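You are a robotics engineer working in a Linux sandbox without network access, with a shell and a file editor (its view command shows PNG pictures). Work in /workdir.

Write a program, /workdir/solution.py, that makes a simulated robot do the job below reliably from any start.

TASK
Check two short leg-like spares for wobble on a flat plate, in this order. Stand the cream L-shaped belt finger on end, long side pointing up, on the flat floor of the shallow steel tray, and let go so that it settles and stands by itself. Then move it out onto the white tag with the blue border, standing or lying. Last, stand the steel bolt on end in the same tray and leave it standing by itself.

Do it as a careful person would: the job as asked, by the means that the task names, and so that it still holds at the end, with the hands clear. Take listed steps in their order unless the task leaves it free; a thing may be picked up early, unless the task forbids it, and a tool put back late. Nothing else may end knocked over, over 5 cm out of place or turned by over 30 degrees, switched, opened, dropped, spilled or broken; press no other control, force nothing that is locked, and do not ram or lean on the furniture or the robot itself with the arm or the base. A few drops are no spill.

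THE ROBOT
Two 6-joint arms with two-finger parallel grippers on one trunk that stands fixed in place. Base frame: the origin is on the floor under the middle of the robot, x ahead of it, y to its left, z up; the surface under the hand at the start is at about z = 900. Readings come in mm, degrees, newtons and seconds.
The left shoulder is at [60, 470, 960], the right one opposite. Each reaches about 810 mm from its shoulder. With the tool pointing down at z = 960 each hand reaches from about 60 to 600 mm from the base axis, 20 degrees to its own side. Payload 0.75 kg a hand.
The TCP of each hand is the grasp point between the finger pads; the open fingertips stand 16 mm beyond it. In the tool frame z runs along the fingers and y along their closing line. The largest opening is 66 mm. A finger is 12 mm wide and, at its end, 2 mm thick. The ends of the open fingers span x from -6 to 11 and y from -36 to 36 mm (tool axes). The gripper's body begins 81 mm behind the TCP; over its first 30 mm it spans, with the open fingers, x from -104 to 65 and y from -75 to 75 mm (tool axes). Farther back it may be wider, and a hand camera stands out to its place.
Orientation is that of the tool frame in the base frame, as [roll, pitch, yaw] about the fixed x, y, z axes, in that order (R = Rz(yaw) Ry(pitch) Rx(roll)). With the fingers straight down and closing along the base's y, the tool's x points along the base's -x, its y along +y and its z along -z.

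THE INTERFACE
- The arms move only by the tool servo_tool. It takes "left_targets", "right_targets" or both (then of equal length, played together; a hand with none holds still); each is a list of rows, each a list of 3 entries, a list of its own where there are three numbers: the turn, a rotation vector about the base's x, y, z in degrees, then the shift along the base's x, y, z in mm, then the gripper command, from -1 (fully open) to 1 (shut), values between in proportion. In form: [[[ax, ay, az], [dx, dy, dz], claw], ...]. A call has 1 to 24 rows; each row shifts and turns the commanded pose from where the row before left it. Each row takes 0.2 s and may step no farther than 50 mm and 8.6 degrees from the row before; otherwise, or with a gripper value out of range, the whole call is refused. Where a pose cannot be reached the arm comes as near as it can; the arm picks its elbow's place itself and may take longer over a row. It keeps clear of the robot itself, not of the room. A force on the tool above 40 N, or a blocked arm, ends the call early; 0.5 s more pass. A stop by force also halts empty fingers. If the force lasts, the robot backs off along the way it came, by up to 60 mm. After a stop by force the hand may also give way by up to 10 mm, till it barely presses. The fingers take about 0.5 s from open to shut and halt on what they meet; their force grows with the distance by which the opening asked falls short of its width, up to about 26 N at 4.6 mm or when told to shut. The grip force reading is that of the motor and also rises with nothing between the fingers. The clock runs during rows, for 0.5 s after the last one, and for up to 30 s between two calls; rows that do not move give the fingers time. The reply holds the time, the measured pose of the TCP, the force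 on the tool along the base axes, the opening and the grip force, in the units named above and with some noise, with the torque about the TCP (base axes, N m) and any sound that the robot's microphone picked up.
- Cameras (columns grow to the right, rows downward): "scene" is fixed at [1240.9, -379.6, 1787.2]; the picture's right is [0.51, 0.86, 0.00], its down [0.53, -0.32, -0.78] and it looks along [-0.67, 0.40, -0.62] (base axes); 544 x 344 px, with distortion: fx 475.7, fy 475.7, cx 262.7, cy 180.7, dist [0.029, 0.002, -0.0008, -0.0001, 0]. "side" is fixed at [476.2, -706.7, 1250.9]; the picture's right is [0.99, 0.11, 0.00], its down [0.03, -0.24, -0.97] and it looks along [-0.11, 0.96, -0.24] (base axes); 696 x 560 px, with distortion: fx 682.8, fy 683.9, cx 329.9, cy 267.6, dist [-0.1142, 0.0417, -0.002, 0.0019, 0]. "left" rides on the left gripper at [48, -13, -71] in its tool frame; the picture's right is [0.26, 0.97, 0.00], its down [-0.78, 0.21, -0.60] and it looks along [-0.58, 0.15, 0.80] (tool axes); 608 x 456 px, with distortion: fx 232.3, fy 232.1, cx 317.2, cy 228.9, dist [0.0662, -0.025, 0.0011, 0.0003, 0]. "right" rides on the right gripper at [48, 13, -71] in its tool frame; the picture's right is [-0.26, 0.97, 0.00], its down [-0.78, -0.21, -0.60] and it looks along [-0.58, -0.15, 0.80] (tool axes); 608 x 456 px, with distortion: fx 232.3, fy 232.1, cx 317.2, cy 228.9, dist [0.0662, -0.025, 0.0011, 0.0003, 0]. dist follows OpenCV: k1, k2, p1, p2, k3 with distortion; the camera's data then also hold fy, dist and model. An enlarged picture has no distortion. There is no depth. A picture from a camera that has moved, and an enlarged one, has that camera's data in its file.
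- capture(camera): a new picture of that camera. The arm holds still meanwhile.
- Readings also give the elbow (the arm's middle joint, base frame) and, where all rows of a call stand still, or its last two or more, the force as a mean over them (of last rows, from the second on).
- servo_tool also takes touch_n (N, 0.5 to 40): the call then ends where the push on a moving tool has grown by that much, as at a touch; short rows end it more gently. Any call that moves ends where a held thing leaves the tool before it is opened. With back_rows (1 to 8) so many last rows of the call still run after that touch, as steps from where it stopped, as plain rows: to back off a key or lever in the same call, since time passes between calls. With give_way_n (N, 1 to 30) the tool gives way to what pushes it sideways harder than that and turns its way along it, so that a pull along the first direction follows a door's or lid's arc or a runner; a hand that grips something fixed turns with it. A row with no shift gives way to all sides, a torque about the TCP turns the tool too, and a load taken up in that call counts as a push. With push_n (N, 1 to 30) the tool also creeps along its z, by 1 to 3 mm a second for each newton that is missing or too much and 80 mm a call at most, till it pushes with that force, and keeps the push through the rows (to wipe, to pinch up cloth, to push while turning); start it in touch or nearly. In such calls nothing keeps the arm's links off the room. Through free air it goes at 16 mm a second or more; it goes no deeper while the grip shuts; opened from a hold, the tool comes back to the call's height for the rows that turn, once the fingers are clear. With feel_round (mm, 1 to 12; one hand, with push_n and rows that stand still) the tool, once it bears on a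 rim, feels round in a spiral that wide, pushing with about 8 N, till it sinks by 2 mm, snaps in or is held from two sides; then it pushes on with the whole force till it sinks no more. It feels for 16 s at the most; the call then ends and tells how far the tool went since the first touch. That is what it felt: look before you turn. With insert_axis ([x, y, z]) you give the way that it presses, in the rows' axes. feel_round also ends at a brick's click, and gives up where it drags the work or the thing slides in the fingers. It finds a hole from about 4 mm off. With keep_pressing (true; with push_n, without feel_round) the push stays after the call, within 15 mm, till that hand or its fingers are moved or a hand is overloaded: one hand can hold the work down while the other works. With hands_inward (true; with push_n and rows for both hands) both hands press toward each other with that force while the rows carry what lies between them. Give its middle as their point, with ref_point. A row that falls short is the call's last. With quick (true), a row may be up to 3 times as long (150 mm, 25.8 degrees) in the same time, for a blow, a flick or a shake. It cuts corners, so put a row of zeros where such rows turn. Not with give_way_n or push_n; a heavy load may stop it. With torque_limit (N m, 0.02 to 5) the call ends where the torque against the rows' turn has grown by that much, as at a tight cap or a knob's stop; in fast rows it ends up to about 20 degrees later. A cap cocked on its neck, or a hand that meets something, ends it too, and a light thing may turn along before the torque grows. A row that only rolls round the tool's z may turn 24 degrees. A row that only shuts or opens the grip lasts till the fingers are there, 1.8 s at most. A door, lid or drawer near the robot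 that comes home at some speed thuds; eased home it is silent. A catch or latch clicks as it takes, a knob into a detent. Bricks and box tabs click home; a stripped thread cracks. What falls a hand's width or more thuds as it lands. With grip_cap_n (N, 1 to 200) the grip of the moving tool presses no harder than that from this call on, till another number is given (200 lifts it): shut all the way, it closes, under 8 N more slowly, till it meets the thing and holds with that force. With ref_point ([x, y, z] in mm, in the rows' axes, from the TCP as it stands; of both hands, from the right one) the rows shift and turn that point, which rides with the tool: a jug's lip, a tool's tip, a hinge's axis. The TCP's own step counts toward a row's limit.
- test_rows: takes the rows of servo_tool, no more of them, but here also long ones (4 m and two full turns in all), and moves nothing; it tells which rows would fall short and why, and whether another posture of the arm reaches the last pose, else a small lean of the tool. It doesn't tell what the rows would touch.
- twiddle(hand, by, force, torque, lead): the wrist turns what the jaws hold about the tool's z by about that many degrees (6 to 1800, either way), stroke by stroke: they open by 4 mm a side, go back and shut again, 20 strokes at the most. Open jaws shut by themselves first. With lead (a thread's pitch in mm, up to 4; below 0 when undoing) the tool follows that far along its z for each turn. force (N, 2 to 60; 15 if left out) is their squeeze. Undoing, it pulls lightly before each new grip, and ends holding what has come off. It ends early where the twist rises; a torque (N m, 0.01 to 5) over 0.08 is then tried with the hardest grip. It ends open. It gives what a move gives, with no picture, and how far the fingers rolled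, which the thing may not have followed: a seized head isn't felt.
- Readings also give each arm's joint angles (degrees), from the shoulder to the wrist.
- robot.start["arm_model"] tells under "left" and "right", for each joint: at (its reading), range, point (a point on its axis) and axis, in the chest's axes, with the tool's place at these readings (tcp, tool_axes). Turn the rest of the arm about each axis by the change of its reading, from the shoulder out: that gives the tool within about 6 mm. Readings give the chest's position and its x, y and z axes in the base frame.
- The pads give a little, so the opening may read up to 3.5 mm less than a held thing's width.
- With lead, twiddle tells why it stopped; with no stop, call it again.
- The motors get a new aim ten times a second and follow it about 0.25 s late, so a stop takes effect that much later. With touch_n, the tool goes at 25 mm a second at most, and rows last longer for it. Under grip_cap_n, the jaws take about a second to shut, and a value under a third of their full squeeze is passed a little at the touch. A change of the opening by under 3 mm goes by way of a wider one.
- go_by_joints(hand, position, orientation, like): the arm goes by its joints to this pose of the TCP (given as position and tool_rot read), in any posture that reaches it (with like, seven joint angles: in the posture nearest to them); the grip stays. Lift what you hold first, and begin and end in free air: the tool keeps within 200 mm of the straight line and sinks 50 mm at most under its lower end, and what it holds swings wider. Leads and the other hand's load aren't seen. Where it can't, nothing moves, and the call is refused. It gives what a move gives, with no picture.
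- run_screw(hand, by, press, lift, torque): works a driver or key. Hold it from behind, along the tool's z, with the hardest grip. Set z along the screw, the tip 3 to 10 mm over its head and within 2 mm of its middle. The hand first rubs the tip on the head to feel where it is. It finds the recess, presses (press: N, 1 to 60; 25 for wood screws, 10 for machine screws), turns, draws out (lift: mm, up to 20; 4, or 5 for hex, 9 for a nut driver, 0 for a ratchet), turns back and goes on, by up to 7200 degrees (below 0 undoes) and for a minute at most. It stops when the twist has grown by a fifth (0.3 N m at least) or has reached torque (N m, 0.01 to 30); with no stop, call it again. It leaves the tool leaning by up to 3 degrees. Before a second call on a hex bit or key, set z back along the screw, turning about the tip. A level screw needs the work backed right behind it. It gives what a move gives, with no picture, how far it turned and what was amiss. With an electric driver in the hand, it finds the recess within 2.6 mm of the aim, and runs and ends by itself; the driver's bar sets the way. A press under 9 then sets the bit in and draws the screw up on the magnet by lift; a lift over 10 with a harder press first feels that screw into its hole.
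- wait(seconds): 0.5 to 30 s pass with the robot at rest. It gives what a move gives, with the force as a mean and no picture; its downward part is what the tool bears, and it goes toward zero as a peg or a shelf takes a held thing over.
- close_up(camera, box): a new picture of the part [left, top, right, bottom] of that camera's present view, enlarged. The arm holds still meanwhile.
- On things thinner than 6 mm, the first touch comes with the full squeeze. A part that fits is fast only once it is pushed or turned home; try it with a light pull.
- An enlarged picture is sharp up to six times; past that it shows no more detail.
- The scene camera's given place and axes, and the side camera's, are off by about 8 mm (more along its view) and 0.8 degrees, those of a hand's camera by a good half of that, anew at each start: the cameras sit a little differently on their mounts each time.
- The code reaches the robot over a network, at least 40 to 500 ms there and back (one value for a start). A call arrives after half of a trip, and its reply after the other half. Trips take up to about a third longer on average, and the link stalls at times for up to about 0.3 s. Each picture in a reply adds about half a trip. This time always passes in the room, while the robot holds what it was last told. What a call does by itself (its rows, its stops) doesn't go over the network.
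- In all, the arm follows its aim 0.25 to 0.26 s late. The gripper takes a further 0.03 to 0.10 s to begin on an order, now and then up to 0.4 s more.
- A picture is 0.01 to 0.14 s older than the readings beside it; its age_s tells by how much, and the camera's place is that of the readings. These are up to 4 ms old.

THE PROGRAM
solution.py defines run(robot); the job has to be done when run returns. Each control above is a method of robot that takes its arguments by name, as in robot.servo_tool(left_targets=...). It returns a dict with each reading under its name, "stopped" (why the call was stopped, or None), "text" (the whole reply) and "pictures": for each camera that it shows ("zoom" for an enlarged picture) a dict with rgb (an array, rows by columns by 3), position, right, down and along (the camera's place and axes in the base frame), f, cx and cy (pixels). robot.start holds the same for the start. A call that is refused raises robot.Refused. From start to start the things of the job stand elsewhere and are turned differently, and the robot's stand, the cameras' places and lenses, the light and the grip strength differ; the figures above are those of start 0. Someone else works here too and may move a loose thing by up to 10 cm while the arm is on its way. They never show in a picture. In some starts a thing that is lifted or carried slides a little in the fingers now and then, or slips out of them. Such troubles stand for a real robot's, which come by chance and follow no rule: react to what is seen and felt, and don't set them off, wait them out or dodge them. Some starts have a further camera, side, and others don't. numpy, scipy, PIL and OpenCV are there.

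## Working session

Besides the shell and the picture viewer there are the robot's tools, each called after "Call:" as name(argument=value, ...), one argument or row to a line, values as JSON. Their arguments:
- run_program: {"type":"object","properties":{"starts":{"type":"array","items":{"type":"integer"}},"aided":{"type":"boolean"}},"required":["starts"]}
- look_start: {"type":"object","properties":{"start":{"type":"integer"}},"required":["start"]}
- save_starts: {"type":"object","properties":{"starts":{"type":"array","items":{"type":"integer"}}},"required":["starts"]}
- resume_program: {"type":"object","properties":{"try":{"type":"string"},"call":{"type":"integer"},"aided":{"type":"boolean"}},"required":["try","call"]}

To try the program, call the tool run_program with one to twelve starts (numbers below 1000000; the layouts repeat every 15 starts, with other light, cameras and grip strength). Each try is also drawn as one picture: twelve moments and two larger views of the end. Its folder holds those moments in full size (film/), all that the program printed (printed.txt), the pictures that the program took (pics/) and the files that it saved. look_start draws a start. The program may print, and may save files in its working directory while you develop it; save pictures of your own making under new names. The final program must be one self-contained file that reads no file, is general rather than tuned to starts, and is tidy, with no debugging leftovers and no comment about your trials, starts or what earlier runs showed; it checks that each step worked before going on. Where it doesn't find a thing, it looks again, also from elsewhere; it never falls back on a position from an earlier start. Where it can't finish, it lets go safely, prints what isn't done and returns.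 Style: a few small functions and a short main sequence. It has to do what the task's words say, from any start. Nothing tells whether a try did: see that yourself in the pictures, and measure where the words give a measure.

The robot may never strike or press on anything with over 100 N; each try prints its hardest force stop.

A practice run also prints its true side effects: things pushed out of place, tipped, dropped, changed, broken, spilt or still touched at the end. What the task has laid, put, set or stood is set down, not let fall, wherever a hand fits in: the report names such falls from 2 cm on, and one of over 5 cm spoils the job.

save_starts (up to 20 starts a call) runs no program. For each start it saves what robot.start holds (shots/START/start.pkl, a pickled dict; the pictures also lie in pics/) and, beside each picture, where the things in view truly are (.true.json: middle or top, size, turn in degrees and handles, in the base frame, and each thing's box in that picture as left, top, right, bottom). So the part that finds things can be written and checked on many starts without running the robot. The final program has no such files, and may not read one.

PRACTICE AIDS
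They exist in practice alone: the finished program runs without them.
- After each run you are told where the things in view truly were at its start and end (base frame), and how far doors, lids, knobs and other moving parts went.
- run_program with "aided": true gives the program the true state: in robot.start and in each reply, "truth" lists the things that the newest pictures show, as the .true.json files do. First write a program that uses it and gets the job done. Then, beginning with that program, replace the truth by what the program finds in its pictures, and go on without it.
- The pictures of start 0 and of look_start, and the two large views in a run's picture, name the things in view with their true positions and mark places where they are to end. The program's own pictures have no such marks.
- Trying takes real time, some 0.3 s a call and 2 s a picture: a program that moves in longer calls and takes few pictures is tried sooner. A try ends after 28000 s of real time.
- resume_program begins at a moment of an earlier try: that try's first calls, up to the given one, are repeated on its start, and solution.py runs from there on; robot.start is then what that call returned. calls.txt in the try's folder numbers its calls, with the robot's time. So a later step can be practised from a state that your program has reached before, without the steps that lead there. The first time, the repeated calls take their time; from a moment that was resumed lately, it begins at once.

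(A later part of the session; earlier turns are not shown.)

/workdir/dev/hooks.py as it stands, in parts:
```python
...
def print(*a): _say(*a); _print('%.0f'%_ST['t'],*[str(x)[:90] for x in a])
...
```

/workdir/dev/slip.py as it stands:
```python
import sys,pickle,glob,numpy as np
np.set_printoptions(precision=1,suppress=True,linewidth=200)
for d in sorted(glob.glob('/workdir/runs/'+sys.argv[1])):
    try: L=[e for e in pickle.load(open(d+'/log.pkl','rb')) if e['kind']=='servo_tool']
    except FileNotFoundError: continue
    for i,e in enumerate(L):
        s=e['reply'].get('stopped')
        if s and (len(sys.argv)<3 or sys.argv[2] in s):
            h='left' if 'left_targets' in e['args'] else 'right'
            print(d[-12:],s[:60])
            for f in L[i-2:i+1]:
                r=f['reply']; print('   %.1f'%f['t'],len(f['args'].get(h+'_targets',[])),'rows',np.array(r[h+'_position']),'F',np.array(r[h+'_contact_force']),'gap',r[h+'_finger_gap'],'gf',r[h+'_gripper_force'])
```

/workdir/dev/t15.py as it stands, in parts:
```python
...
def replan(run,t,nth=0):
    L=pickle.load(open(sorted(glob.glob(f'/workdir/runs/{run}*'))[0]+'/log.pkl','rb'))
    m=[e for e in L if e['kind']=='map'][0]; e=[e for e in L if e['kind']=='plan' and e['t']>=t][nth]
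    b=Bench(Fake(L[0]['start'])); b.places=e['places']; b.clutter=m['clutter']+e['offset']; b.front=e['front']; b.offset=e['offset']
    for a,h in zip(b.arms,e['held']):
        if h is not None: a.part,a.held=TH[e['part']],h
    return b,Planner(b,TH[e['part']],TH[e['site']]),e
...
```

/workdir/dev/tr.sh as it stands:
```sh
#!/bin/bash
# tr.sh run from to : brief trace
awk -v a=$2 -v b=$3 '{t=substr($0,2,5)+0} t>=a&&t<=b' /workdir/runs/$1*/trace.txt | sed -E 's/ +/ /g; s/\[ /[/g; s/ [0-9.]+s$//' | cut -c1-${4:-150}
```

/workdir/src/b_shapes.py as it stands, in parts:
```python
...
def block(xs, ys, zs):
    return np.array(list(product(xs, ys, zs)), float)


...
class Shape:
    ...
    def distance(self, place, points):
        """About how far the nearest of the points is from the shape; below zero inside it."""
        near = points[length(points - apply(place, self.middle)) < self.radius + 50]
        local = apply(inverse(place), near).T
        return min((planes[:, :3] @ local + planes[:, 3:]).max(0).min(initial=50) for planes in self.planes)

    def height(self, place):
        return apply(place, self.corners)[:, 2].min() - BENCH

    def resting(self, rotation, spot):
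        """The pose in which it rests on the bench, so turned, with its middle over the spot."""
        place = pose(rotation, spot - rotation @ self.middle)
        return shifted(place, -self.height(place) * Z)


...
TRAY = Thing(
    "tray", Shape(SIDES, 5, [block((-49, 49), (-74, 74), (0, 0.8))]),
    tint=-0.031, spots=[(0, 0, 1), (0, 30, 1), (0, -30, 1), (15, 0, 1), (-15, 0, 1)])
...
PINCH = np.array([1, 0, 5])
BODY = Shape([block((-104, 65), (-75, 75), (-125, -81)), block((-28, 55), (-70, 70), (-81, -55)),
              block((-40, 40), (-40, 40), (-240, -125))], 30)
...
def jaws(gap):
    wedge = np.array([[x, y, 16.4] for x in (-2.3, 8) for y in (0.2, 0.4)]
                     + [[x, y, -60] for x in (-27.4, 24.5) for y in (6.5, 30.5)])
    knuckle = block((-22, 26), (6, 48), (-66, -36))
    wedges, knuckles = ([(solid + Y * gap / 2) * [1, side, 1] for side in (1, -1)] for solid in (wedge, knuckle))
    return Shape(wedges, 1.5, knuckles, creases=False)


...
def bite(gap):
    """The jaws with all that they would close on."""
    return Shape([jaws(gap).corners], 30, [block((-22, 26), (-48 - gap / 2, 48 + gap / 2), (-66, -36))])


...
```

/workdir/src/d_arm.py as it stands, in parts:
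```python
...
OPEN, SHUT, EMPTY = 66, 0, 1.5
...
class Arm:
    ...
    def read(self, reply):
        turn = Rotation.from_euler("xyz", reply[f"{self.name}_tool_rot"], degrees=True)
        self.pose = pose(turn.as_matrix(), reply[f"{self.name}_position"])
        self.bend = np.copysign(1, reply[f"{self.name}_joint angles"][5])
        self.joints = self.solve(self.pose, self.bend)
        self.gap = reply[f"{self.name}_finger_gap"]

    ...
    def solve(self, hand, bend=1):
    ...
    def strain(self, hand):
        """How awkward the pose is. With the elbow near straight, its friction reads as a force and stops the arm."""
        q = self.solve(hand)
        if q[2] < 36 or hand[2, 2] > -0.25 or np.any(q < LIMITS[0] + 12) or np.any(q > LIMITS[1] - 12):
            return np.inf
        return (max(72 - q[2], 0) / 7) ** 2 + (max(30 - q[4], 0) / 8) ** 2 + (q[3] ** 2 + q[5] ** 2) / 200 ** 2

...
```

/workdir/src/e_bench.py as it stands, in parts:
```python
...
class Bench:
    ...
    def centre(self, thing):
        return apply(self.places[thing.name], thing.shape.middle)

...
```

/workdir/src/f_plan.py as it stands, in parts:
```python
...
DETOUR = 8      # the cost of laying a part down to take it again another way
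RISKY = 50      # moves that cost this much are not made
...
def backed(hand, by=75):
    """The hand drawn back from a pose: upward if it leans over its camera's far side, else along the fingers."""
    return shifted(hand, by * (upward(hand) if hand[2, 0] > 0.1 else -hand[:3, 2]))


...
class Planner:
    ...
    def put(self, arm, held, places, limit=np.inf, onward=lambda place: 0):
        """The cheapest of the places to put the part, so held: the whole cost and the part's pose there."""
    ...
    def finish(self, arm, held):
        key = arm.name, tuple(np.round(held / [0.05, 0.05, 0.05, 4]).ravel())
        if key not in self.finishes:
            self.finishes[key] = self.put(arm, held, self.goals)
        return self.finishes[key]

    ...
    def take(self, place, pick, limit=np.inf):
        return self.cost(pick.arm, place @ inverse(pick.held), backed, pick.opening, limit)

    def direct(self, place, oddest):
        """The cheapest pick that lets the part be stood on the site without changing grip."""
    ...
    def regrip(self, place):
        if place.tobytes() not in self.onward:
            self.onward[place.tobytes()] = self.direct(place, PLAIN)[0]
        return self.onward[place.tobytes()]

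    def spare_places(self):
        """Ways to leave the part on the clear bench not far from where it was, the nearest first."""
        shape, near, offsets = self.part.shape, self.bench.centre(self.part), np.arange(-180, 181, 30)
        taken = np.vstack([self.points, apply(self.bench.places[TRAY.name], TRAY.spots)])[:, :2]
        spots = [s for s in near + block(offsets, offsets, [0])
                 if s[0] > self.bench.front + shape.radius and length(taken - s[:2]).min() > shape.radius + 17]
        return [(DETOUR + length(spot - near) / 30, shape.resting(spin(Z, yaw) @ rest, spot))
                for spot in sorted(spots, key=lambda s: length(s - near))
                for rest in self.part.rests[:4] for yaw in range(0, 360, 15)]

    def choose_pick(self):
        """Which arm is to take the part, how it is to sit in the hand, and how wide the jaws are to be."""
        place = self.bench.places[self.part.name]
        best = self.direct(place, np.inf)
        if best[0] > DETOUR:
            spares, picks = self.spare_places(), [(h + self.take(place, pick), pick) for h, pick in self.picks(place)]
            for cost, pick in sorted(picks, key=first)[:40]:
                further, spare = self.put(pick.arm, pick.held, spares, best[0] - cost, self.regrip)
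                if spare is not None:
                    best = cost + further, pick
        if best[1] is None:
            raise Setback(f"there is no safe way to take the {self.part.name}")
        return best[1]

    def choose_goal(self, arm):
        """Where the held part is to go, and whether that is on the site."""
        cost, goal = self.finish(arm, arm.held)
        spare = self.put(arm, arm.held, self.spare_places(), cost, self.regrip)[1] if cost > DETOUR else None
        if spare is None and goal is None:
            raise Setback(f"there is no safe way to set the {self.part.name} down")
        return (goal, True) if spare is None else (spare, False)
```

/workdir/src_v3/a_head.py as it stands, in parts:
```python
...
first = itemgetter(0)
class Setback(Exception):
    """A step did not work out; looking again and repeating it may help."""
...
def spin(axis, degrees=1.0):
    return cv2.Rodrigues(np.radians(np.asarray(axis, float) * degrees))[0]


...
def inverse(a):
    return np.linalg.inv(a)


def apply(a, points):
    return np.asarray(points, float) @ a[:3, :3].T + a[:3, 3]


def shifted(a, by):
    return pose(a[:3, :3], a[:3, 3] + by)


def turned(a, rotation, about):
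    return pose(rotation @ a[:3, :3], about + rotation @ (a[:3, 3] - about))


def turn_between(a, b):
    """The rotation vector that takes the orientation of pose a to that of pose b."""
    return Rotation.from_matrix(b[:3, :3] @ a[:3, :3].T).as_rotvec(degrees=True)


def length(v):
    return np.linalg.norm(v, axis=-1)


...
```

```bash
cd /workdir && cat dev/t19.py dev/t17.py; dev/tr.sh 018_start139 284 312 200; dev/tr.sh 018_start143 85 108 200; dev/tr.sh 018_start138 356 378 200
```

```text
import sys; sys.path.insert(0,'/workdir/dev')
from t15 import *
np.set_printoptions(precision=2,suppress=True,linewidth=200)
r,t=sys.argv[1].split(':'); b,p,e=replan(r,float(t)); pl=b.places[p.part.name]
loc=inverse(b.places['tray'])@pl; print('in tray frame: foot',loc[:3,3],'axis',loc[:3,2],'x',loc[:3,0],'dist',p.part.shape.distance(pl,p.points))
rows=sorted([(h+p.take(pl,k),h,k) for h,k in p.picks(pl)],key=first); print(len(rows))
for c,h,k in rows[:int(sys.argv[2]) if len(sys.argv)>2 else 10]:
    hand=pl@inverse(k.held); print('%.1f h%.1f'%(c,h),k.arm.name,apply(inverse(k.held),PINCH),k.width,k.opening,'z',hand[:3,2],'strain %.1f'%max(k.arm.strain(hand),k.arm.strain(backed(hand))),'bite %.1f'%bite(k.opening).distance(hand,p.points),'body %.0f'%BODY.distance(hand,p.points))
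import sys; sys.path.insert(0,'/workdir/dev')
from t15 import *
np.set_printoptions(precision=2,suppress=True,linewidth=200)
def show(run,t):
    b,p,e=replan(run,t); pl=b.places[p.part.name]; t0=time.time()
    try: k=p.choose_pick()
    except Setback as x: print(run,x); return
    hand=pl@inverse(k.held); print(run,e['t'],p.part.name,k.arm.name,'at',apply(inverse(k.held),PINCH),k.width,k.opening,'z',hand[:3,2],'bank %.2f'%hand[2,1],'take %.1f'%p.take(pl,k),'bite %.1f'%bite(k.opening).distance(hand,p.points),'fin %.1f'%p.finish(k.arm,k.held)[0],'%.0fs'%(time.time()-t0))
if __name__=='__main__':
    for a in sys.argv[1:]: r,t=a.split(':'); show(r,float(t))
[284.5] travel left [499.7 69.3 1021.6] err [0.5 0.8 -0.8] [0.1 0.4 0.3] q [-58.8 41.1 53. 58.9 79.5 92.8]
[284.5] DROP belt finger [57. -31.]
[285.5] grip 50 gap 49.8 [500. 69.1 1021.9]
[286.7] grip 0 gap 0.0 [500.1 69. 1022. ]
[286.7] Setback: the belt finger has slipped out of the hand.
[288.9] grip 4 gap 4.0 [500.1 69.1 1021.8]
[289.9] grip 24 gap 24.0 [499.9 68.9 1021.6]
[292.4] glide [500.1 65.8 1094.3] err [-0.4 -1.6 -2.3] [-0.4 0.4 -0.2]
[303.5] travel left [198.6 557.3 1154.9] err [-1.4 -2.7 4.9] [0. 0.4 0.3] q [31.9 -33.1 101.4 0.3 112. 11.7]
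[303.5] fit #171 tray reach 30 0.86 0.86 0.86 [446. 101.1 902.7] z[0. 0.01 1. ] x[-1. 0.01 0. ]
[303.5] FOUND tray [444.3 100.7 910. ] [444.3 100.6 901. ] z[0. 0.01 1. ] x[-1. 0.01 0. ]
[303.5] fit #173 belt finger reach 30 0.08 0.08 0.08 [493.1 35.4 903.7] z[0.01 1. -0.01] x[-0. 0.01 1. ]
[303.5] fit #173 belt finger reach 30 0.07 0.07 0.07 [524.8 47. 913.2] z[0.22 0.95 0.24] x[-0.98 0.22 0.03]
[303.5] fit #176 belt finger reach 125 0.40 0.40 0.40 [593.5 64.5 934.2] z[0.53 0.8 -0.26] x[-0.16 -0.21 -0.97]
[303.5] fit #178 belt finger reach 30 0.36 0.36 0.36 [595.5 64.9 935.3] z[0.53 0.81 -0.25] x[-0.15 -0.2 -0.97]
[303.5] fit #178 belt finger reach 30 0.35 0.35 0.35 [602.5 68.2 944.3] z[0.57 0.81 -0.17] x[-0.08 -0.15 -0.99]
[303.5] FOUND belt finger [616. 100.3 904. ] [592.2 63.6 930.8] z[0.53 0.81 -0.25] x[-0.15 -0.2 -0.97]
[303.5] Setback: there is no safe way to take the belt finger.
[85.3] travel right [423.5 -76.1 996.8] err [0.7 -0.5 -4.3] [-0.2 0. 0.1] q [65. 21. 96.7 -77.8 56.4 109.7]
[85.3] DROP belt finger [-61. 79.]
[86.3] grip 50 gap 50.0 [423.4 -76.1 996.8]
[87.8] grip 0 gap 23.2 [423.4 -76. 996.8]
[87.8] fit #63 belt finger reach 15 0.44 0.43 0.43 [433.5 -73. 926.3] z[-0.03 -0.04 1. ] x[-1. 0.05 -0.03]
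[87.8] fit #63 belt finger reach 0 0.37 0.34 0.33 [433.3 -73. 929. ] z[-0.03 -0.04 1. ] x[-1. 0.04 -0.03]
[87.8] held [4. 0.5 67.7] pitch 64.0 side -0.9 gap 23.2
[87.8] GOAL True [499.1 -154.3 901. ] z[0. 0. 1.] x[-1. 0. 0.] cost 1.2
[92.7] Setback: the right arm was stopped: stopped in row 12 (right hand): the held thing left the tool; the commanded pose is now the measured one.
[96.0] grip 4 gap 4.0 [427.6 -101.2 1038.4]
[97.0] grip 24 gap 24.0 [427.6 -101.1 1038.5]
[99.9] glide [357.3 -106.2 1075.6] err [-1.2 -1. 8.3] [0.9 -0. -0.4]
[106.5] travel right [197.9 -553.2 1149.2] err [-2.1 6.8 -0.8] [-0.3 -0.9 0.6] q [-31.4 -34.8 103.6 0.2 110.2 -11.9]
[106.5] fit #75 tray reach 30 0.77 0.77 0.77 [484.3 -152.8 904.3] z[0.02 0.01 1. ] x[1. -0.01 -0.02]
[106.5] FOUND tray [484.3 -154.2 911. ] [484.1 -154.3 902. ] z[0.02 0.01 1. ] x[1. -0.01 -0.02]
[106.5] fit #77 belt finger reach 30 0.11 0.11 0.11 [425.3 -38.5 905.4] z[0.04 -1. -0.03] x[0.01 -0.03 1. ]
[106.5] fit #77 belt finger reach 30 0.12 0.12 0.12 [429.7 -44.4 898.7] z[0. -0.94 0.34] x[0.11 0.34 0.93]
[106.5] fit #80 belt finger reach 125 0.76 0.76 0.76 [412.6 -53. 906.6] z[1. -0.02 -0.01] x[0.01 0. 1. ]
[106.5] fit #82 belt finger reach 30 0.74 0.74 0.74 [412.3 -52.6 907.4] z[1. -0.03 -0.03] x[0.03 0.02 1. ]
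[106.5] fit #82 belt finger reach 30 0.72 0.72 0.72 [412.9 -49.2 914.5] z[1. -0.05 -0.08] x[0.08 0.02 1. ]
[106.5] FOUND belt finger [461.1 -56. 916.5] [411.8 -55. 902.8] z[1. -0.03 -0.03] x[0.03 0.02 1. ]
[106.5] Setback: there is no safe way to take the belt finger.
[357.2] grip 50 gap 49.5 [546.4 -18.3 1005.6]
[358.7] grip 0 gap 0.0 [546.3 -17.6 1004.9]
[358.7] Setback: the belt finger has slipped out of the hand.
[363.0] grip 4 gap 4.0 [546.1 -17.2 1004.4]
[364.3] grip 24 gap 24.0 [546.1 -17.3 1004. ]
[367.7] glide [475.5 -28.7 1029.4] err [-0.2 -4.7 0.4] [-0.6 0. -0.5]
[376.1] travel right [198.1 -553.3 1150.3] err [-1.9 6.7 0.3] [0.1 -0.4 0. ] q [-31.4 -34.3 103.1 0.3 110.9 -11.3]
[376.1] fit #190 tray reach 30 0.85 0.85 0.85 [491.4 -107.1 892.2] z[0.01 -0. 1. ] x[-1. -0.01 0.01]
[376.1] FOUND tray [494.9 -98.6 909.5] [494.8 -98.6 900.5] z[0.01 -0. 1. ] x[-1. -0.01 0.01]
[376.1] fit #192 belt finger reach 30 0.17 0.17 0.17 [584. -12.4 928.3] z[-0.96 -0.07 -0.26] x[0.25 0.03 -0.97]
[376.1] fit #192 belt finger reach 30 0.12 0.12 0.12 [590.7 -9.1 925.8] z[-0.98 0.16 0.08] x[-0.07 0.09 -0.99]
[376.1] fit #195 belt finger reach 125 0.44 0.43 0.41 [592.4 60.5 914.8] z[0.92 -0.38 0. ] x[0.38 0.92 -0. ]
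[376.1] fit #197 belt finger reach 30 0.31 0.31 0.31 [589.7 51.5 911.3] z[0.95 -0.3 -0. ] x[0.3 0.95 -0. ]
[376.1] fit #197 belt finger reach 30 0.23 0.23 0.23 [593.7 52.8 914.5] z[0.92 -0.28 0.27] x[0.3 0.95 -0.03]
[376.1] fit #200 belt finger reach 30 0.26 0.25 0.25 [578.3 -17.2 887.5] z[0.99 0.13 -0.03] x[0.03 -0.02 1. ]
[376.1] fit #200 belt finger reach 30 0.23 0.23 0.23 [578.6 8.1 925.4] z[0.95 0.12 -0.29] x[0.28 0.08 0.96]
[376.1] fit #203 belt finger reach 125 0.29 0.29 0.28 [581.3 -5.1 899.7] z[0.99 0.15 -0.02] x[0.03 -0.02 1. ]
[376.1] fit #205 belt finger reach 30 0.26 0.26 0.26 [578.8 -14.7 891.1] z[0.99 0.15 -0.04] x[0.04 0.01 1. ]
[376.1] fit #205 belt finger reach 30 0.29 0.29 0.28 [584.7 14.8 924.8] z[0.98 0.01 -0.21] x[0.21 0.12 0.97]
[376.1] fit #208 belt finger reach 125 0.44 0.42 0.40 [591.9 57.6 911.1] z[0.93 -0.36 0.01] x[0.36 0.93 0.01]
[376.1] fit #210 belt finger reach 30 0.24 0.24 0.24 [589.6 57. 916.3] z[0.82 -0.57 -0. ] x[0.57 0.82 -0. ]
[376.1] fit #210 belt finger reach 30 0.23 0.23 0.23 [593.8 48.2 904.1] z[0.88 -0.29 0.39] x[0.29 0.96 0.07]
[376.1] fit #213 belt finger reach 30 0.24 0.24 0.24 [579.3 -16.2 888.5] z[0.99 0.15 -0. ] x[0.01 -0.01 1. ]
[376.1] fit #213 belt finger reach 30 0.27 0.27 0.27 [584.9 14.7 924.2] z[0.98 0.01 -0.2 ] x[0.2 0.12 0.97]
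[376.1] fit #216 belt finger reach 125 0.17 0.17 0.17 [584.2 -10.5 929.8] z[-0.96 -0.08 -0.28] x[0.28 0.04 -0.96]
[376.1] fit #218 belt finger reach 125 0.15 0.15 0.14 [294.3 139. 928.4] z[0.11 0.97 -0.23] x[-0.03 -0.23 -0.97]
[376.1] fit #220 belt finger reach 125 0.22 0.22 0.22 [593.6 -302.3 899.5] z[1. -0.02 -0.03] x[0.02 -0.04 1. ]
[376.1] fit #222 belt finger reach 30 0.13 0.13 0.13 [592.7 -284.7 909.6] z[1. -0.01 -0.01] x[-0.01 -1. -0.05]
[376.1] fit #222 belt finger reach 30 0.15 0.15 0.14 [600.5 -300.4 897.4] z[0.85 0.43 0.31] x[-0.25 -0.19 0.95]
[376.1] fit #225 belt finger reach 125 0.15 0.15 0.15 [441.8 -381.4 931.3] z[0.41 -0.88 -0.26] x[-0.09 0.24 -0.97]
[376.1] fit #227 belt finger reach 125 0.04 0.04 0.04 [526.4 176.4 899.8] z[0. 0. 1.] x[-0.22 0.98 -0. ]
[376.1] fit #229 belt finger reach 125 0.15 0.15 0.15 [270.9 136.3 907.5] z[0.28 0.96 0.03] x[0.96 -0.28 0.02]
[376.1] MISSING belt finger
[376.1] fit #231 tray reach 30 0.84 0.84 0.84 [485.5 -89.2 907.7] z[0.01 -0.01 1. ] x[1. -0. -0.01]
[376.1] fit #233 tray reach 30 0.83 0.83 0.83 [485.5 -89.1 907.7] z[0.01 -0.01 1. ] x[1. -0. -0.01]
[376.1] FOUND tray [472.5 -82.9 910.1] [472.4 -82.8 901.1] z[0.01 -0.01 1. ] x[1. -0. -0.01]
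[376.1] fit #235 belt finger reach 30 0.12 0.12 0.12 [564.2 16.4 897.5] z[-0.97 -0.24 0.03] x[0.03 0.01 1. ]
[376.1] fit #235 belt finger reach 30 0.25 0.25 0.25 [535.3 46.8 898.5] z[0.66 -0.65 0.38] x[-0.72 -0.7 0.06]
[376.1] fit #238 belt finger reach 125 0.77 0.77 0.77 [566.6 9.5 902.6] z[0.98 0.22 -0.03] x[0.03 -0.02 1. ]
[376.1] fit #240 belt finger reach 30 0.72 0.72 0.72 [564.7 10.9 901.4] z[0.97 0.22 -0.03] x[0.04 -0.02 1. ]
[376.1] fit #240 belt finger reach 30 0.72 0.72 0.72 [563.7 11.3 901.1] z[0.97 0.23 -0.04] x[0.05 -0.02 1. ]
[376.1] FOUND belt finger [615.9 19.3 916.6] [567.6 8.6 903.3] z[0.97 0.22 -0.03] x[0.04 -0.02 1. ]
[376.1] Setback: there is no safe way to take the belt finger.
```

View /workdir/runs/018_start139/film.png

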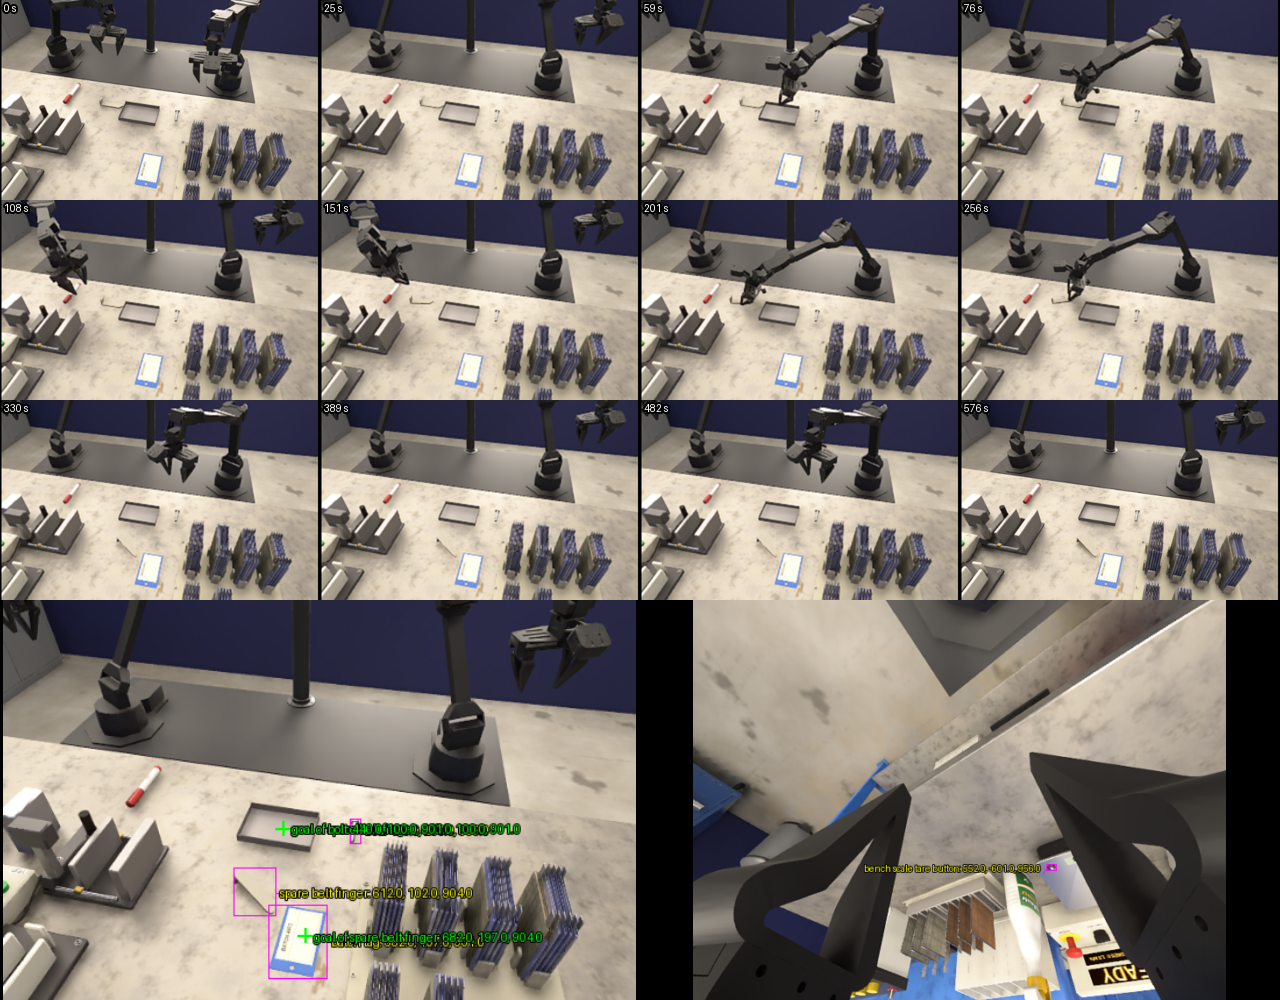

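```bash
cd /workdir && dev/tr.sh 018_start139 40 290 170 | grep -v " fit " ; python3 dev/slip.py '018*'
```

```text
[60.7] travel left [418.1 38.8 982.4] err [4. 3.6 0. ] [0.4 0.3 0.3] q [-42.2 26.5 73.1 -27. 60.4 55.2]
[62.1] glide [414.8 35.9 980. ] err [0.7 0.7 -2.4] [0.1 0.2 -0.1]
[62.1] spot belt finger moved [-1. 5.2 6.5] [0.7 2.2 1.7]
[65.9] glide [411.5 18.5 958.1] err [-0.7 -0.4 2.5] [-0.1 0.2 0.2]
[65.9] spot belt finger moved [1.8 -2.7 -1.5] [1.6 2.7 1.9]
[69.0] glide [413.7 -1.7 933.9] err [-0.1 1.1 -1.6] [0.7 -0.2 -0.2]
[72.9] touch [415.1 -3.3 923.3] above lowest 12.8
[73.9] grip 0 gap 22.8 [412.8 -5.5 923.1]
[77.0] Setback: the left arm was stopped: stopped in row 2 (left hand): the held thing left the tool; the commanded pose is now the measured one.
[79.1] grip 4 gap 4.0 [410.8 -2.1 945.5]
[80.1] grip 24 gap 24.0 [410.2 -2.4 945.3]
[83.3] glide [413.5 37. 1018.9] err [1. 1.8 8.7] [-0. -0.7 0.4]
[91.7] travel left [196.3 555. 1151. ] err [-3.7 -5. 1. ] [0.4 -0.6 0.1] q [31.9 -34.6 103.1 0.1 110.8 11.8]
[91.7] FOUND tray [443.9 98. 910. ] [443.9 97.9 901. ] z[0. 0.01 1. ] x[1. -0.01 -0. ]
[91.7] FOUND belt finger [411.2 -29.3 917.3] [411.9 -78.9 904.6] z[-0.02 1. -0.05] x[0.01 0.05 1. ]
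[91.7] PICK belt finger right pitch 120 at [12.3 -0. 55.6] w24 o46 take 0 hand [411.1 -24.2 919.1] z[-0.02 0.46 -0.89] x[0.01 -0.89 -0.46]
[110.0] travel right [419. -60.2 983.4] err [6.3 -1.6 -2.4] [-0.5 0.4 0.2] q [41.3 26.5 71.2 22.8 66.9 -55.8]
[111.6] glide [414.2 -59. 988.4] err [1.5 -0.4 2.6] [0. 0.3 -0. ]
[111.6] spot belt finger moved [-2.2 4.5 0.2] [5.3 -0.4 -3. ]
[115.6] glide [410.1 -38.3 948.1] err [0.1 -2.8 -3. ] [0.2 0.1 -0.3]
[115.6] spot belt finger moved [-0.4 -1.6 -1. ] [5.3 -0.2 -3.1]
[119.6] glide [408.2 -19.5 930.7] err [-1.2 1.8 1.3] [-0.5 -0.5 0.5]
[125.5] touch [408.4 -19. 920.8] above lowest 16.4
[126.5] grip 0 gap 22.8 [407.4 -18.2 920.8]
[129.9] glide [408.5 -15.2 957.8] err [1.1 3. 5. ] [0.8 -0.2 -0.2]
[129.9] held [14.2 -0.1 59.7] pitch 120.3 side 0.4 gap 22.8
[129.9] GOAL False [415.3 -121.3 900. ] z[-0.71 0.71 0. ] x[0. -0. 1.] cost 0.8
[129.9] GOAL False [415.3 -121.3 900. ] z[-0.71 0.71 0. ] x[0. -0. 1.] cost 0.8
[143.5] Setback: the right arm was stopped: stopped in row 21 (right hand): the held thing left the tool; the commanded pose is now the measured one.
[147.6] grip 4 gap 4.0 [395.1 -94.1 955.1]
[148.6] grip 24 gap 24.0 [395.1 -94.3 955.1]
[151.4] glide [419.1 -120.5 1028.1] err [-2.1 0.3 7.9] [0.5 -0.5 0.1]
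[160.1] travel right [197.9 -556.4 1153. ] err [-2.1 3.6 3. ] [-0.9 0.1 0.3] q [-31. -33.9 102.3 -0.9 111.2 -11.7]
[164.9] travel right [323.8 -175.8 1104.7] err [2.9 -0.1 -5.3] [-0.1 0.8 -0. ] q [47.9 8.3 70.9 0.5 101.5 -0.4]
[164.9] FOUND tray [442.2 107.4 911.3] [442.1 107.6 902.3] z[0. -0.03 1. ] x[1. -0.01 -0. ]
[164.9] FOUND belt finger [397.2 -76.8 917.2] [405.7 -124.3 900.1] z[-0.17 0.98 0.04] x[-0. -0.04 1. ]
[179.2] travel right [196.7 -560.5 1155.8] err [-3.3 -0.5 5.8] [-0.7 -0.4 0.3] q [-33.1 -33.7 101.6 -0.4 111.4 -13.5]
[179.2] PICK belt finger left pitch -54 at [11.8 -0. 56.4] w24 o46 take 3 hand [395.6 -67.5 919.1] z[0.1 -0.54 -0.83] x[-0.14 0.82 -0.55]
[187.3] travel left [394.6 -23.7 980.2] err [6.8 3.1 -1.4] [0.4 0.4 -0.7] q [-50.7 30. 68. -19.5 54.1 37.9]
[188.9] glide [389.1 -25.1 983. ] err [1.3 1.7 1.4] [0.1 -0.3 0.1]
[188.9] spot belt finger moved [3.4 -1.6 4. ] [-3.2 3.3 3.5]
[193.6] glide [394.5 -51.1 951. ] err [-0.2 -0.7 -0.9] [0.1 -0. 0.1]
[193.6] spot belt finger moved [1.8 0.9 -1.4] [-3.8 3.5 3.6]
[198.7] glide [399.3 -66.9 931.2] err [-1. 1.4 0.3] [-0. 0.3 -0. ]
[202.6] touch [402.3 -70.3 922.2] above lowest 16.3
[204.1] grip 0 gap 22.8 [401.7 -71.7 922.3]
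[208.7] Setback: the left arm was stopped: stopped in row 3 (left hand): the held thing left the tool; the commanded pose is now the measured one.
[211.2] grip 4 gap 4.0 [402.4 -73.9 958. ]
[212.2] grip 24 gap 24.0 [402.9 -74.9 957.4]
[215.4] glide [393.9 -27.3 1026.9] err [-1.2 0.5 11.7] [-0.8 -0.1 -0. ]
[224.2] travel left [198.6 555.9 1148.8] err [-1.4 -4.1 -1.2] [0.8 -0.2 0.2] q [31.1 -34.3 103.4 0.6 110.3 11.1]
[224.2] FOUND tray [443.9 99.8 910. ] [443.9 99.7 901. ] z[0. 0.01 1. ] x[-1. 0.01 0. ]
[224.2] FOUND belt finger [390.4 -78.1 916. ] [410.1 -123.3 902. ] z[-0.4 0.92 -0.02] x[-0. 0.02 1. ]
[224.2] PICK belt finger left pitch -60 at [13.8 0. 77.8] w24 o46 take 4 hand [378.2 -50.2 919. ] z[0.2 -0.48 -0.86] x[-0.35 0.78 -0.52]
[244.4] travel left [366.6 -13. 981.5] err [3.5 1.4 -1.7] [0.3 0.7 -0.3] q [-55.3 24.2 76.5 -8.5 49.7 15. ]
[245.8] glide [364.5 -12.5 986.3] err [1.4 1.9 3.1] [-0. -0.5 0.2]
[245.8] spot belt finger moved [0.4 3.6 2.5] [0.2 3.7 3.4]
[250.1] glide [365.9 -32. 951.2] err [-4. -1.4 -1.2] [-0.2 0.4 -0.1]
[250.1] spot belt finger moved [3.1 2.5 -1.4] [0.4 3.1 3.8]
[256.0] glide [379.7 -48.1 933.2] err [0.7 -2.6 1.3] [-0.7 0.2 -0. ]
[261.9] touch [378.9 -50. 920.6] above lowest 13.7
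[263.4] grip 0 gap 23.0 [373.9 -51.9 920.5]
[266.8] glide [374.2 -53.7 954.3] err [0.3 -1.8 1.8] [-0.6 -0.1 -0.3]
[266.8] held [12.4 0.2 77.7] pitch -59.0 side -0.8 gap 23.0
[266.8] GOAL True [458.4 105.6 901. ] z[0. 0. 1.] x[-0.94 -0.34 0. ] cost 0.2
[284.5] travel left [499.7 69.3 1021.6] err [0.5 0.8 -0.8] [0.1 0.4 0.3] q [-58.8 41.1 53. 58.9 79.5 92.8]
[284.5] DROP belt finger [57. -31.]
[285.5] grip 50 gap 49.8 [500. 69.1 1021.9]
[286.7] grip 0 gap 0.0 [500.1 69. 1022. ]
[286.7] Setback: the belt finger has slipped out of the hand.
[288.9] grip 4 gap 4.0 [500.1 69.1 1021.8]
[289.9] grip 24 gap 24.0 [499.9 68.9 1021.6]
018_start137 stopped in row 2 (left hand): the held thing left the tool; 
   253.2 8 rows [408.  153.9 950.2] F [-0.6  0.3 -9.4] gap 23.0 gf 30.1
   271.1 24 rows [407.2 149.8 962. ] F [-11.2  10.   -5.5] gap 24.0 gf 0.2
   272.2 24 rows [407.5 149.3 962.2] F [ 3.7 -2.7  2.2] gap 0.0 gf 22.0
018_start137 stopped in row 1 (left hand): the force on the tool passed i
   602.7 7 rows [497.1   8.7 924.9] F [-20.   20.4   6.1] gap 32.1 gf 0.6
   604.9 7 rows [498.2   7.2 925. ] F [-17.5  18.6   8.4] gap 32.1 gf 0.9
   605.9 1 rows [498.2   3.5 922.5] F [ 16.9 -17.    3.4] gap 20.0 gf 0.1
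018_start137 stopped in row 11 (left hand): the held thing left the tool;
   609.7 7 rows [498.5   7.6 950.8] F [-0.5  1.5 -8.6] gap 8.4 gf 29.6
   613.7 0 rows [498.7   7.1 953.7] F [ 3.4 -2.7 -6.4] gap 8.4 gf 29.8
   630.3 24 rows [465.2   8.5 987.2] F [-17.9  18.   -5.1] gap 0.0 gf 22.8
018_start139 stopped in row 2 (left hand): the held thing left the tool; 
   73.9 1 rows [412.8  -5.5 923.1] F [ 1.   0.  11.4] gap 22.8 gf 33.1
   76.1 8 rows [410.5  -1.5 943.5] F [ 0.7 -1.1 -7.6] gap 0.0 gf 25.1
   77.0 4 rows [410.7  -2.3 945.6] F [-1.9  1.3 -1.3] gap 0.0 gf 25.3
018_start139 stopped in row 21 (right hand): the held thing left the tool
   128.7 8 rows [406.3 -21.  949.5] F [ -0.7   0.3 -10.4] gap 22.8 gf 32.7
   129.9 3 rows [408.5 -15.2 957.8] F [ 6.6  6.2 -3.3] gap 22.8 gf 32.8
   143.5 22 rows [395.5 -94.7 955.5] F [10.7  7.6  3.6] gap 0.0 gf 25.8
018_start139 stopped in row 3 (left hand): the held thing left the tool; 
   204.1 1 rows [401.7 -71.7 922.3] F [-5.8  6.1  6.1] gap 22.8 gf 32.8
   206.5 9 rows [400.2 -68.1 945.9] F [-0.3 -1.3 -8.1] gap 22.8 gf 33.2
   208.7 3 rows [402.7 -74.1 957.8] F [-9.6 11.1 -4.2] gap 0.0 gf 22.5
018_start143 stopped in row 12 (right hand): the held thing left the tool
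   86.3 1 rows [423.4 -76.1 996.8] F [-1.8 -5.8  1.6] gap 50.0 gf 0.0
   87.8 1 rows [423.4 -76.  996.8] F [-1.5 -5.6  1.9] gap 23.2 gf 21.3
   92.7 20 rows [ 427.4 -102.5 1037.9] F [ -5.7 -14.   -1.9] gap 0.0 gf 14.3
```

```bash
cd /workdir && cat dev/t15.py; python3 dev/t19.py 018_start139:303.5 6; python3 dev/t19.py 018_start143:106.5 8; python3 dev/t19.py 018_start138:376.1 6
```

```text
# replay the planner from a log: t15.py run time
import sys; sys.path.insert(0,'/workdir/dev')
from t5 import *
TH={t.name:t for t in (FINGER,BOLT,TRAY,TAG)}
def replan(run,t,nth=0):
    L=pickle.load(open(sorted(glob.glob(f'/workdir/runs/{run}*'))[0]+'/log.pkl','rb'))
    m=[e for e in L if e['kind']=='map'][0]; e=[e for e in L if e['kind']=='plan' and e['t']>=t][nth]
    b=Bench(Fake(L[0]['start'])); b.places=e['places']; b.clutter=m['clutter']+e['offset']; b.front=e['front']; b.offset=e['offset']
    for a,h in zip(b.arms,e['held']):
        if h is not None: a.part,a.held=TH[e['part']],h
    return b,Planner(b,TH[e['part']],TH[e['site']]),e
if __name__=='__main__':
    b,p,e=replan(sys.argv[1],float(sys.argv[2])); print(e['t'],b.front,b.offset,b.centre(p.part),b.centre(TRAY))
    sp=p.spare_places(); print(sorted({tuple(apply(pl,p.part.shape.middle)[:2].round().astype(int).tolist()) for e,pl in sp}))
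    a=[a for a in b.arms if a.part][0]; print(a.held)
    hs=[pl@inverse(a.held) for e,pl in sp]
    print(min(a.strain(h) for h in hs),min(max(a.strain(h),a.strain(lookout(h))) for h in hs),max(BODY.height(h) for h in hs if a.strain(h)<np.inf), sorted(set(np.round([h[2,2] for h in hs],2))))
in tray frame: foot [-148.22   36.07   29.49] axis [-0.53 -0.82 -0.24] x [ 0.15  0.19 -0.97] dist 50.0
216
inf h0.4 left [ 3.  0. 56.] 24 46 z [ 0.27  0.43 -0.86] strain inf bite 40.0 body 12
inf h0.4 right [ 3.  0. 56.] 24 46 z [ 0.27  0.43 -0.86] strain inf bite 40.0 body 12
inf h0.4 left [ 3. -0. 56.] 24 46 z [ 0.13  0.23 -0.96] strain inf bite 50.0 body 33
inf h0.4 right [ 3. -0. 56.] 24 46 z [ 0.13  0.23 -0.96] strain inf bite 50.0 body 33
inf h0.4 left [ 3. -0. 56.] 24 46 z [-0.44 -0.64 -0.64] strain inf bite 50.0 body 11
inf h0.4 right [ 3. -0. 56.] 24 46 z [-0.44 -0.64 -0.64] strain inf bite 50.0 body 11
in tray frame: foot [-73.53  98.45   0.31] axis [ 1.   -0.01 -0.  ] x [0.   0.01 1.  ] dist 10.355875283946148
344
7.6 h7.5 right [22. -0.  3.] 6 28 z [-0.02  0.39 -0.92] strain 0.1 bite 11.9 body 29
8.1 h7.5 right [22.  0.  3.] 6 28 z [-0.01  0.48 -0.87] strain 0.1 bite 10.7 body 23
9.0 h7.5 right [22.  0.  3.] 6 28 z [-0.01  0.48 -0.87] strain 0.4 bite 11.9 body 20
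9.1 h7.5 right [22. -0.  3.] 6 28 z [-0.02  0.39 -0.92] strain 1.6 bite 13.2 body 32
9.8 h7.5 right [22. -0.  3.] 6 28 z [-0.01  0.57 -0.82] strain 0.1 bite 9.4 body 16
11.8 h7.5 left [22.  0.  3.] 6 28 z [-0.04 -0.6  -0.8 ] strain 4.2 bite 12.0 body 30
12.6 h12.5 right [22. -0.  3.] 6 16 z [-0.02  0.39 -0.92] strain 0.1 bite 12.0 body 29
13.1 h12.5 right [22.  0.  3.] 6 16 z [-0.01  0.48 -0.87] strain 0.1 bite 10.8 body 23
in tray frame: foot [95.14 91.41  2.61] axis [ 0.97  0.22 -0.03] x [ 0.03 -0.01  1.  ] dist -1.6448770005900997
344
inf h0.6 left [12.07 -0.   55.69] 24 46 z [ 0.66  0.17 -0.73] strain inf bite -15.4 body -10
inf h0.6 right [12.07 -0.   55.69] 24 46 z [ 0.66  0.17 -0.73] strain inf bite -15.4 body -10
inf h0.6 left [12.25  0.   55.68] 24 46 z [ 0.45  0.13 -0.88] strain inf bite -17.6 body -13
inf h0.6 right [12.25  0.   55.68] 24 46 z [ 0.45  0.13 -0.88] strain inf bite -17.6 body -13
inf h0.6 left [11.55 -0.   55.71] 24 46 z [ 0.21  0.08 -0.97] strain inf bite -13.6 body -8
inf h0.6 right [11.55 -0.   55.71] 24 46 z [ 0.21  0.08 -0.97] strain inf bite -13.6 body -8
```

```bash
cd /workdir && cp -r src src_v4 && python3 - <<'E'
import re
p='src/f_plan.py'; s=open(p).read()
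old=s[s.index("    def spare_places(self):"):s.index("    def choose_goal(self, arm):")]
new='''    def spare_places(self):
        """Ways to leave the part on the clear bench not far from where it was, the nearest first."""
        shape, near = self.part.shape, self.bench.centre(self.part)
        taken = np.vstack([self.points, apply(self.bench.places[TRAY.name], TRAY.spots)])[:, :2]
        spots = [s for s in near + block(range(-180, 181, 30), range(-270, 271, 30), [0])
                 if s[0] > self.bench.front + shape.radius and length(taken - s[:2]).min() > shape.radius + 17]
        return [(DETOUR + length(spot - near) / 30, shape.resting(spin(Z, yaw) @ rest, spot))
                for spot in sorted(spots, key=lambda s: length(s - near))
                for rest in self.part.rests[:4] for yaw in range(0, 360, 15)]

    def detour(self, place, picks, spares, limit):
        """The cheapest of the picks and spare places that lead to a better grip: cost, pick and place."""
        best = limit, None, None
        for cost, pick in sorted(((extra + self.take(place, pick), pick) for extra, pick in picks), key=first)[:40]:
            further, spare = self.put(pick.arm, pick.held, spares, best[0] - cost, self.regrip)
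            if spare is not None:
                best = cost + further, pick, spare
        return best

    def choose_pick(self):
        """Which arm is to take the part, how it is to sit in the hand and how wide the jaws are to be, if any can."""
        place = self.bench.places[self.part.name]
        cost, pick = self.direct(place, np.inf)
        return cost > DETOUR and self.detour(place, self.picks(place), self.spare_places(), cost)[1] or pick

    def choose_shift(self):
        """For a part that no arm can take squarely: a pick askew, and a better pose close by to leave it in."""
        shape, place, picks = self.part.shape, self.bench.places[self.part.name], []
        for (handicap, pick), skew in product(self.picks(place), (-38, -19, 19, 38)):
            hand = place @ inverse(pick.held)
            held = inverse(turned(hand, spin(Z, skew), apply(hand, PINCH))) @ place
            if jaws(OPEN).distance(inverse(held), shape.points) > 4:
                picks.append((handicap + abs(skew) / 10, pick._replace(held=held, opening=OPEN)))
        spares = [(length(by) / 30, shifted(turned(place, spin(Z, yaw), apply(place, shape.middle)), by))
                  for by in block(range(-60, 61, 20), range(-60, 61, 20), [0]) for yaw in range(-60, 61, 15)]
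        spares = [(extra, spare) for extra, spare in spares if shape.distance(spare, self.points) > 12]
        _, pick, spare = self.detour(place, picks, spares, 2 * RISKY)
        if pick is None:
            raise Setback(f"there is no safe way to take the {self.part.name}")
        return pick, spare

'''
s=s.replace(old,new); open(p,'w').write(s)
E
cat > dev/t17.py <<'E'
import sys; sys.path.insert(0,'/workdir/dev')
from t15 import *
np.set_printoptions(precision=2,suppress=True,linewidth=200)
def show(run,t):
    b,p,e=replan(run,t); pl=b.places[p.part.name]; t0=time.time(); sp=None
    try:
        k=p.choose_pick(); t1=time.time()
        if k is None: k,sp=p.choose_shift()
    except Setback as x: print(run,x,'%.0fs'%(time.time()-t0)); return
    hand=pl@inverse(k.held); print(run,e['t'],p.part.name,k.arm.name,'at',apply(inverse(k.held),PINCH),k.width,k.opening,'z',hand[:3,2],'bank %.2f'%hand[2,1],'take %.1f'%p.take(pl,k),'bite %.1f'%bite(k.opening).distance(hand,p.points),'fin %.1f'%p.finish(k.arm,k.held)[0],'%.0fs %.0fs'%(t1-t0,time.time()-t1))
    if sp is not None: print('   shift',apply(sp,p.part.shape.middle)-apply(pl,p.part.shape.middle),turn_between(pl,sp),'axis',pl[:3,2],'onward %.1f'%p.regrip(sp))
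if __name__=='__main__':
    for a in sys.argv[1:]: r,t=a.split(':'); show(r,float(t))
E
timeout 500 python3 dev/t17.py 018_start139:303.5 018_start143:106.5 018_start138:376.1 018_start138:500 018_start147:1288 017_start123:400
```

```text
018_start139 there is no safe way to take the belt finger 1s
018_start143 106.5 belt finger right at [22. -0.  3.] 6 28 z [-0.02  0.39 -0.92] bank 0.03 take 0.1 bite 11.9 fin inf 4s 0s
018_start138 there is no safe way to take the belt finger 1s
018_start138 there is no safe way to take the belt finger 1s
018_start147 1322.7 bolt right at [ 9.82  4.37 43.05] 9.6 20 z [ 0.5   0.22 -0.83] bank 0.39 take 23.2 bite 2.5 fin inf 11s 0sTraceback (most recent call last):
  File "/workdir/dev/t17.py", line 13, in <module>
    for a in sys.argv[1:]: r,t=a.split(':'); show(r,float(t))
                                             ~~~~^^^^^^^^^^^^
  File "/workdir/dev/t17.py", line 5, in show
    b,p,e=replan(run,t); pl=b.places[p.part.name]; t0=time.time(); sp=None
          ~~~~~~^^^^^^^
  File "/workdir/dev/t15.py", line 7, in replan
    m=[e for e in L if e['kind']=='map'][0]; e=[e for e in L if e['kind']=='plan' and e['t']>=t][nth]
                                               ~~~~~~~~~~~~~~~~~~~~~~~~~~~~~~~~~~~~~~~~~~~~~~~~~^^^^^
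IndexError: list index out of range
```

```bash
cd /workdir && cat > dev/t24.py <<'E'
import sys; sys.path.insert(0,'/workdir/dev')
from t15 import *
np.set_printoptions(precision=2,suppress=True,linewidth=200)
r,t=sys.argv[1].split(':'); b,p,e=replan(r,float(t)); place=b.places[p.part.name]; shape=p.part.shape
rows=[]
for (h,pick),skew in product(p.picks(place),(-50,-38,-19,0,19,38,50)):
    hand=place@inverse(pick.held); hand=turned(hand,spin(Z,skew),apply(hand,PINCH)); held=inverse(hand)@place
    a=pick.arm
    if pick.opening<pick.width+15: continue
    rows.append((-a.solve(hand)[2],a.name,skew,apply(inverse(pick.held),PINCH),hand[:3,2],'jaw %.1f'%jaws(OPEN).distance(inverse(held),shape.points),'h %.0f'%BODY.height(hand),'strain %.0f %.0f'%(a.strain(hand),a.strain(backed(hand))),a.solve(hand).round(),'body %.0f'%BODY.distance(hand,p.points)))
for r in sorted(rows,key=first)[:int(sys.argv[2])]: print(*r[1:])
E
python3 dev/t24.py 018_start139:303.5 14; python3 dev/t24.py 018_start138:376.1 6; grep -n "no safe" runs/017_start123/trace.txt | head -3
```

```text
left 50 [ 3.  0. 26.] [ 0.26 -0.89 -0.37] jaw 0.3 h -46 strain 1 2 [-22.  47.  68. -83.  47. -77.] body -3
left 50 [ 3. -0. 26.] [ 0.26 -0.89 -0.37] jaw -0.6 h -8 strain 1 0 [-22.  47.  67. -82.  47. 103.] body -3
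left 50 [ 3. -0. 56.] [ 0.26 -0.89 -0.37] jaw 0.4 h -53 strain 1 3 [-19.  49.  65. -81.  50. -77.] body -23
left 50 [ 3. -0. 56.] [ 0.26 -0.89 -0.37] jaw -0.0 h -15 strain 1 0 [-19.  49.  65. -81.  50. 103.] body -22
left 50 [ 0.55 -0.   77.37] [ 0.26 -0.89 -0.37] jaw -0.1 h -56 strain 2 4 [-17.  50.  63. -80.  52. -78.] body -34
left 50 [-1.25 -0.   76.91] [ 0.26 -0.89 -0.37] jaw 1.9 h -17 strain 2 0 [-17.  50.  63. -80.  52. 102.] body -35
left 50 [ 3. -0. 26.] [ 0.23 -0.8  -0.55] jaw 2.2 h -20 strain 3 8 [-24.  47.  61. -60.  48. -98.] body 3
left 50 [ 3. -0. 26.] [ 0.23 -0.8  -0.55] jaw 0.8 h 8 strain 3 0 [-24.  47.  60. -60.  48.  81.] body 5
left 50 [ 3. -0. 56.] [ 0.23 -0.8  -0.55] jaw 2.3 h -27 strain 4 10 [-21.  49.  58. -60.  50. -97.] body -13
left 50 [ 2.92 -0.   55.98] [ 0.23 -0.8  -0.55] jaw 1.0 h 1 strain 4 0 [-21.  49.  58. -60.  51.  83.] body -13
left 50 [-0.77  0.   77.03] [ 0.23 -0.8  -0.55] jaw 0.6 h -29 strain 5 12 [-19.  50.  56. -60.  53. -96.] body -24
left 50 [-2.38 -0.   76.62] [ 0.23 -0.8  -0.55] jaw 2.1 h 1 strain 6 1 [-19.  50.  56. -59.  53.  83.] body -21
left 50 [ 3. -0. 26.] [ 0.21 -0.74 -0.64] jaw 2.2 h -6 strain 6 15 [ -25.   48.   55.  -49.   51. -109.] body 5
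left 50 [ 3.  0. 26.] [ 0.21 -0.74 -0.64] jaw 1.9 h 17 strain 6 1 [-25.  48.  55. -49.  51.  71.] body 9
left 38 [22. -0.  3.] [ 0.69 -0.58 -0.43] jaw 7.2 h -35 strain 12 8 [-43.  40.  78. 130.   3.  47.] body -22
left 38 [22. -0.  3.] [ 0.69 -0.58 -0.43] jaw 3.8 h 0 strain 12 10 [ -43.   40.   78.  124.    3. -128.] body -6
left 50 [22. -0.  3.] [ 0.8  -0.42 -0.43] jaw 7.4 h -35 strain 3 2 [-47.  41.  75.  89.  17.  81.] body -22
left 50 [22. -0.  3.] [ 0.8  -0.42 -0.43] jaw 6.6 h 0 strain 3 2 [-47.  41.  75.  88.  17. -98.] body -8
left 19 [22. -0.  3.] [ 0.46 -0.77 -0.43] jaw 8.6 h -35 strain 2 1 [-36.  42.  74. -86.  21. -86.] body -5
left 19 [22. -0.  3.] [ 0.46 -0.77 -0.43] jaw 5.9 h 0 strain 2 1 [-36.  42.  74. -85.  21.  93.] body -5
67:[127.1] Setback: there is no safe way to take the belt finger.
72:[142.1] Setback: there is no safe way to take the belt finger.
77:[152.1] Setback: there is no safe way to take the belt finger.
```

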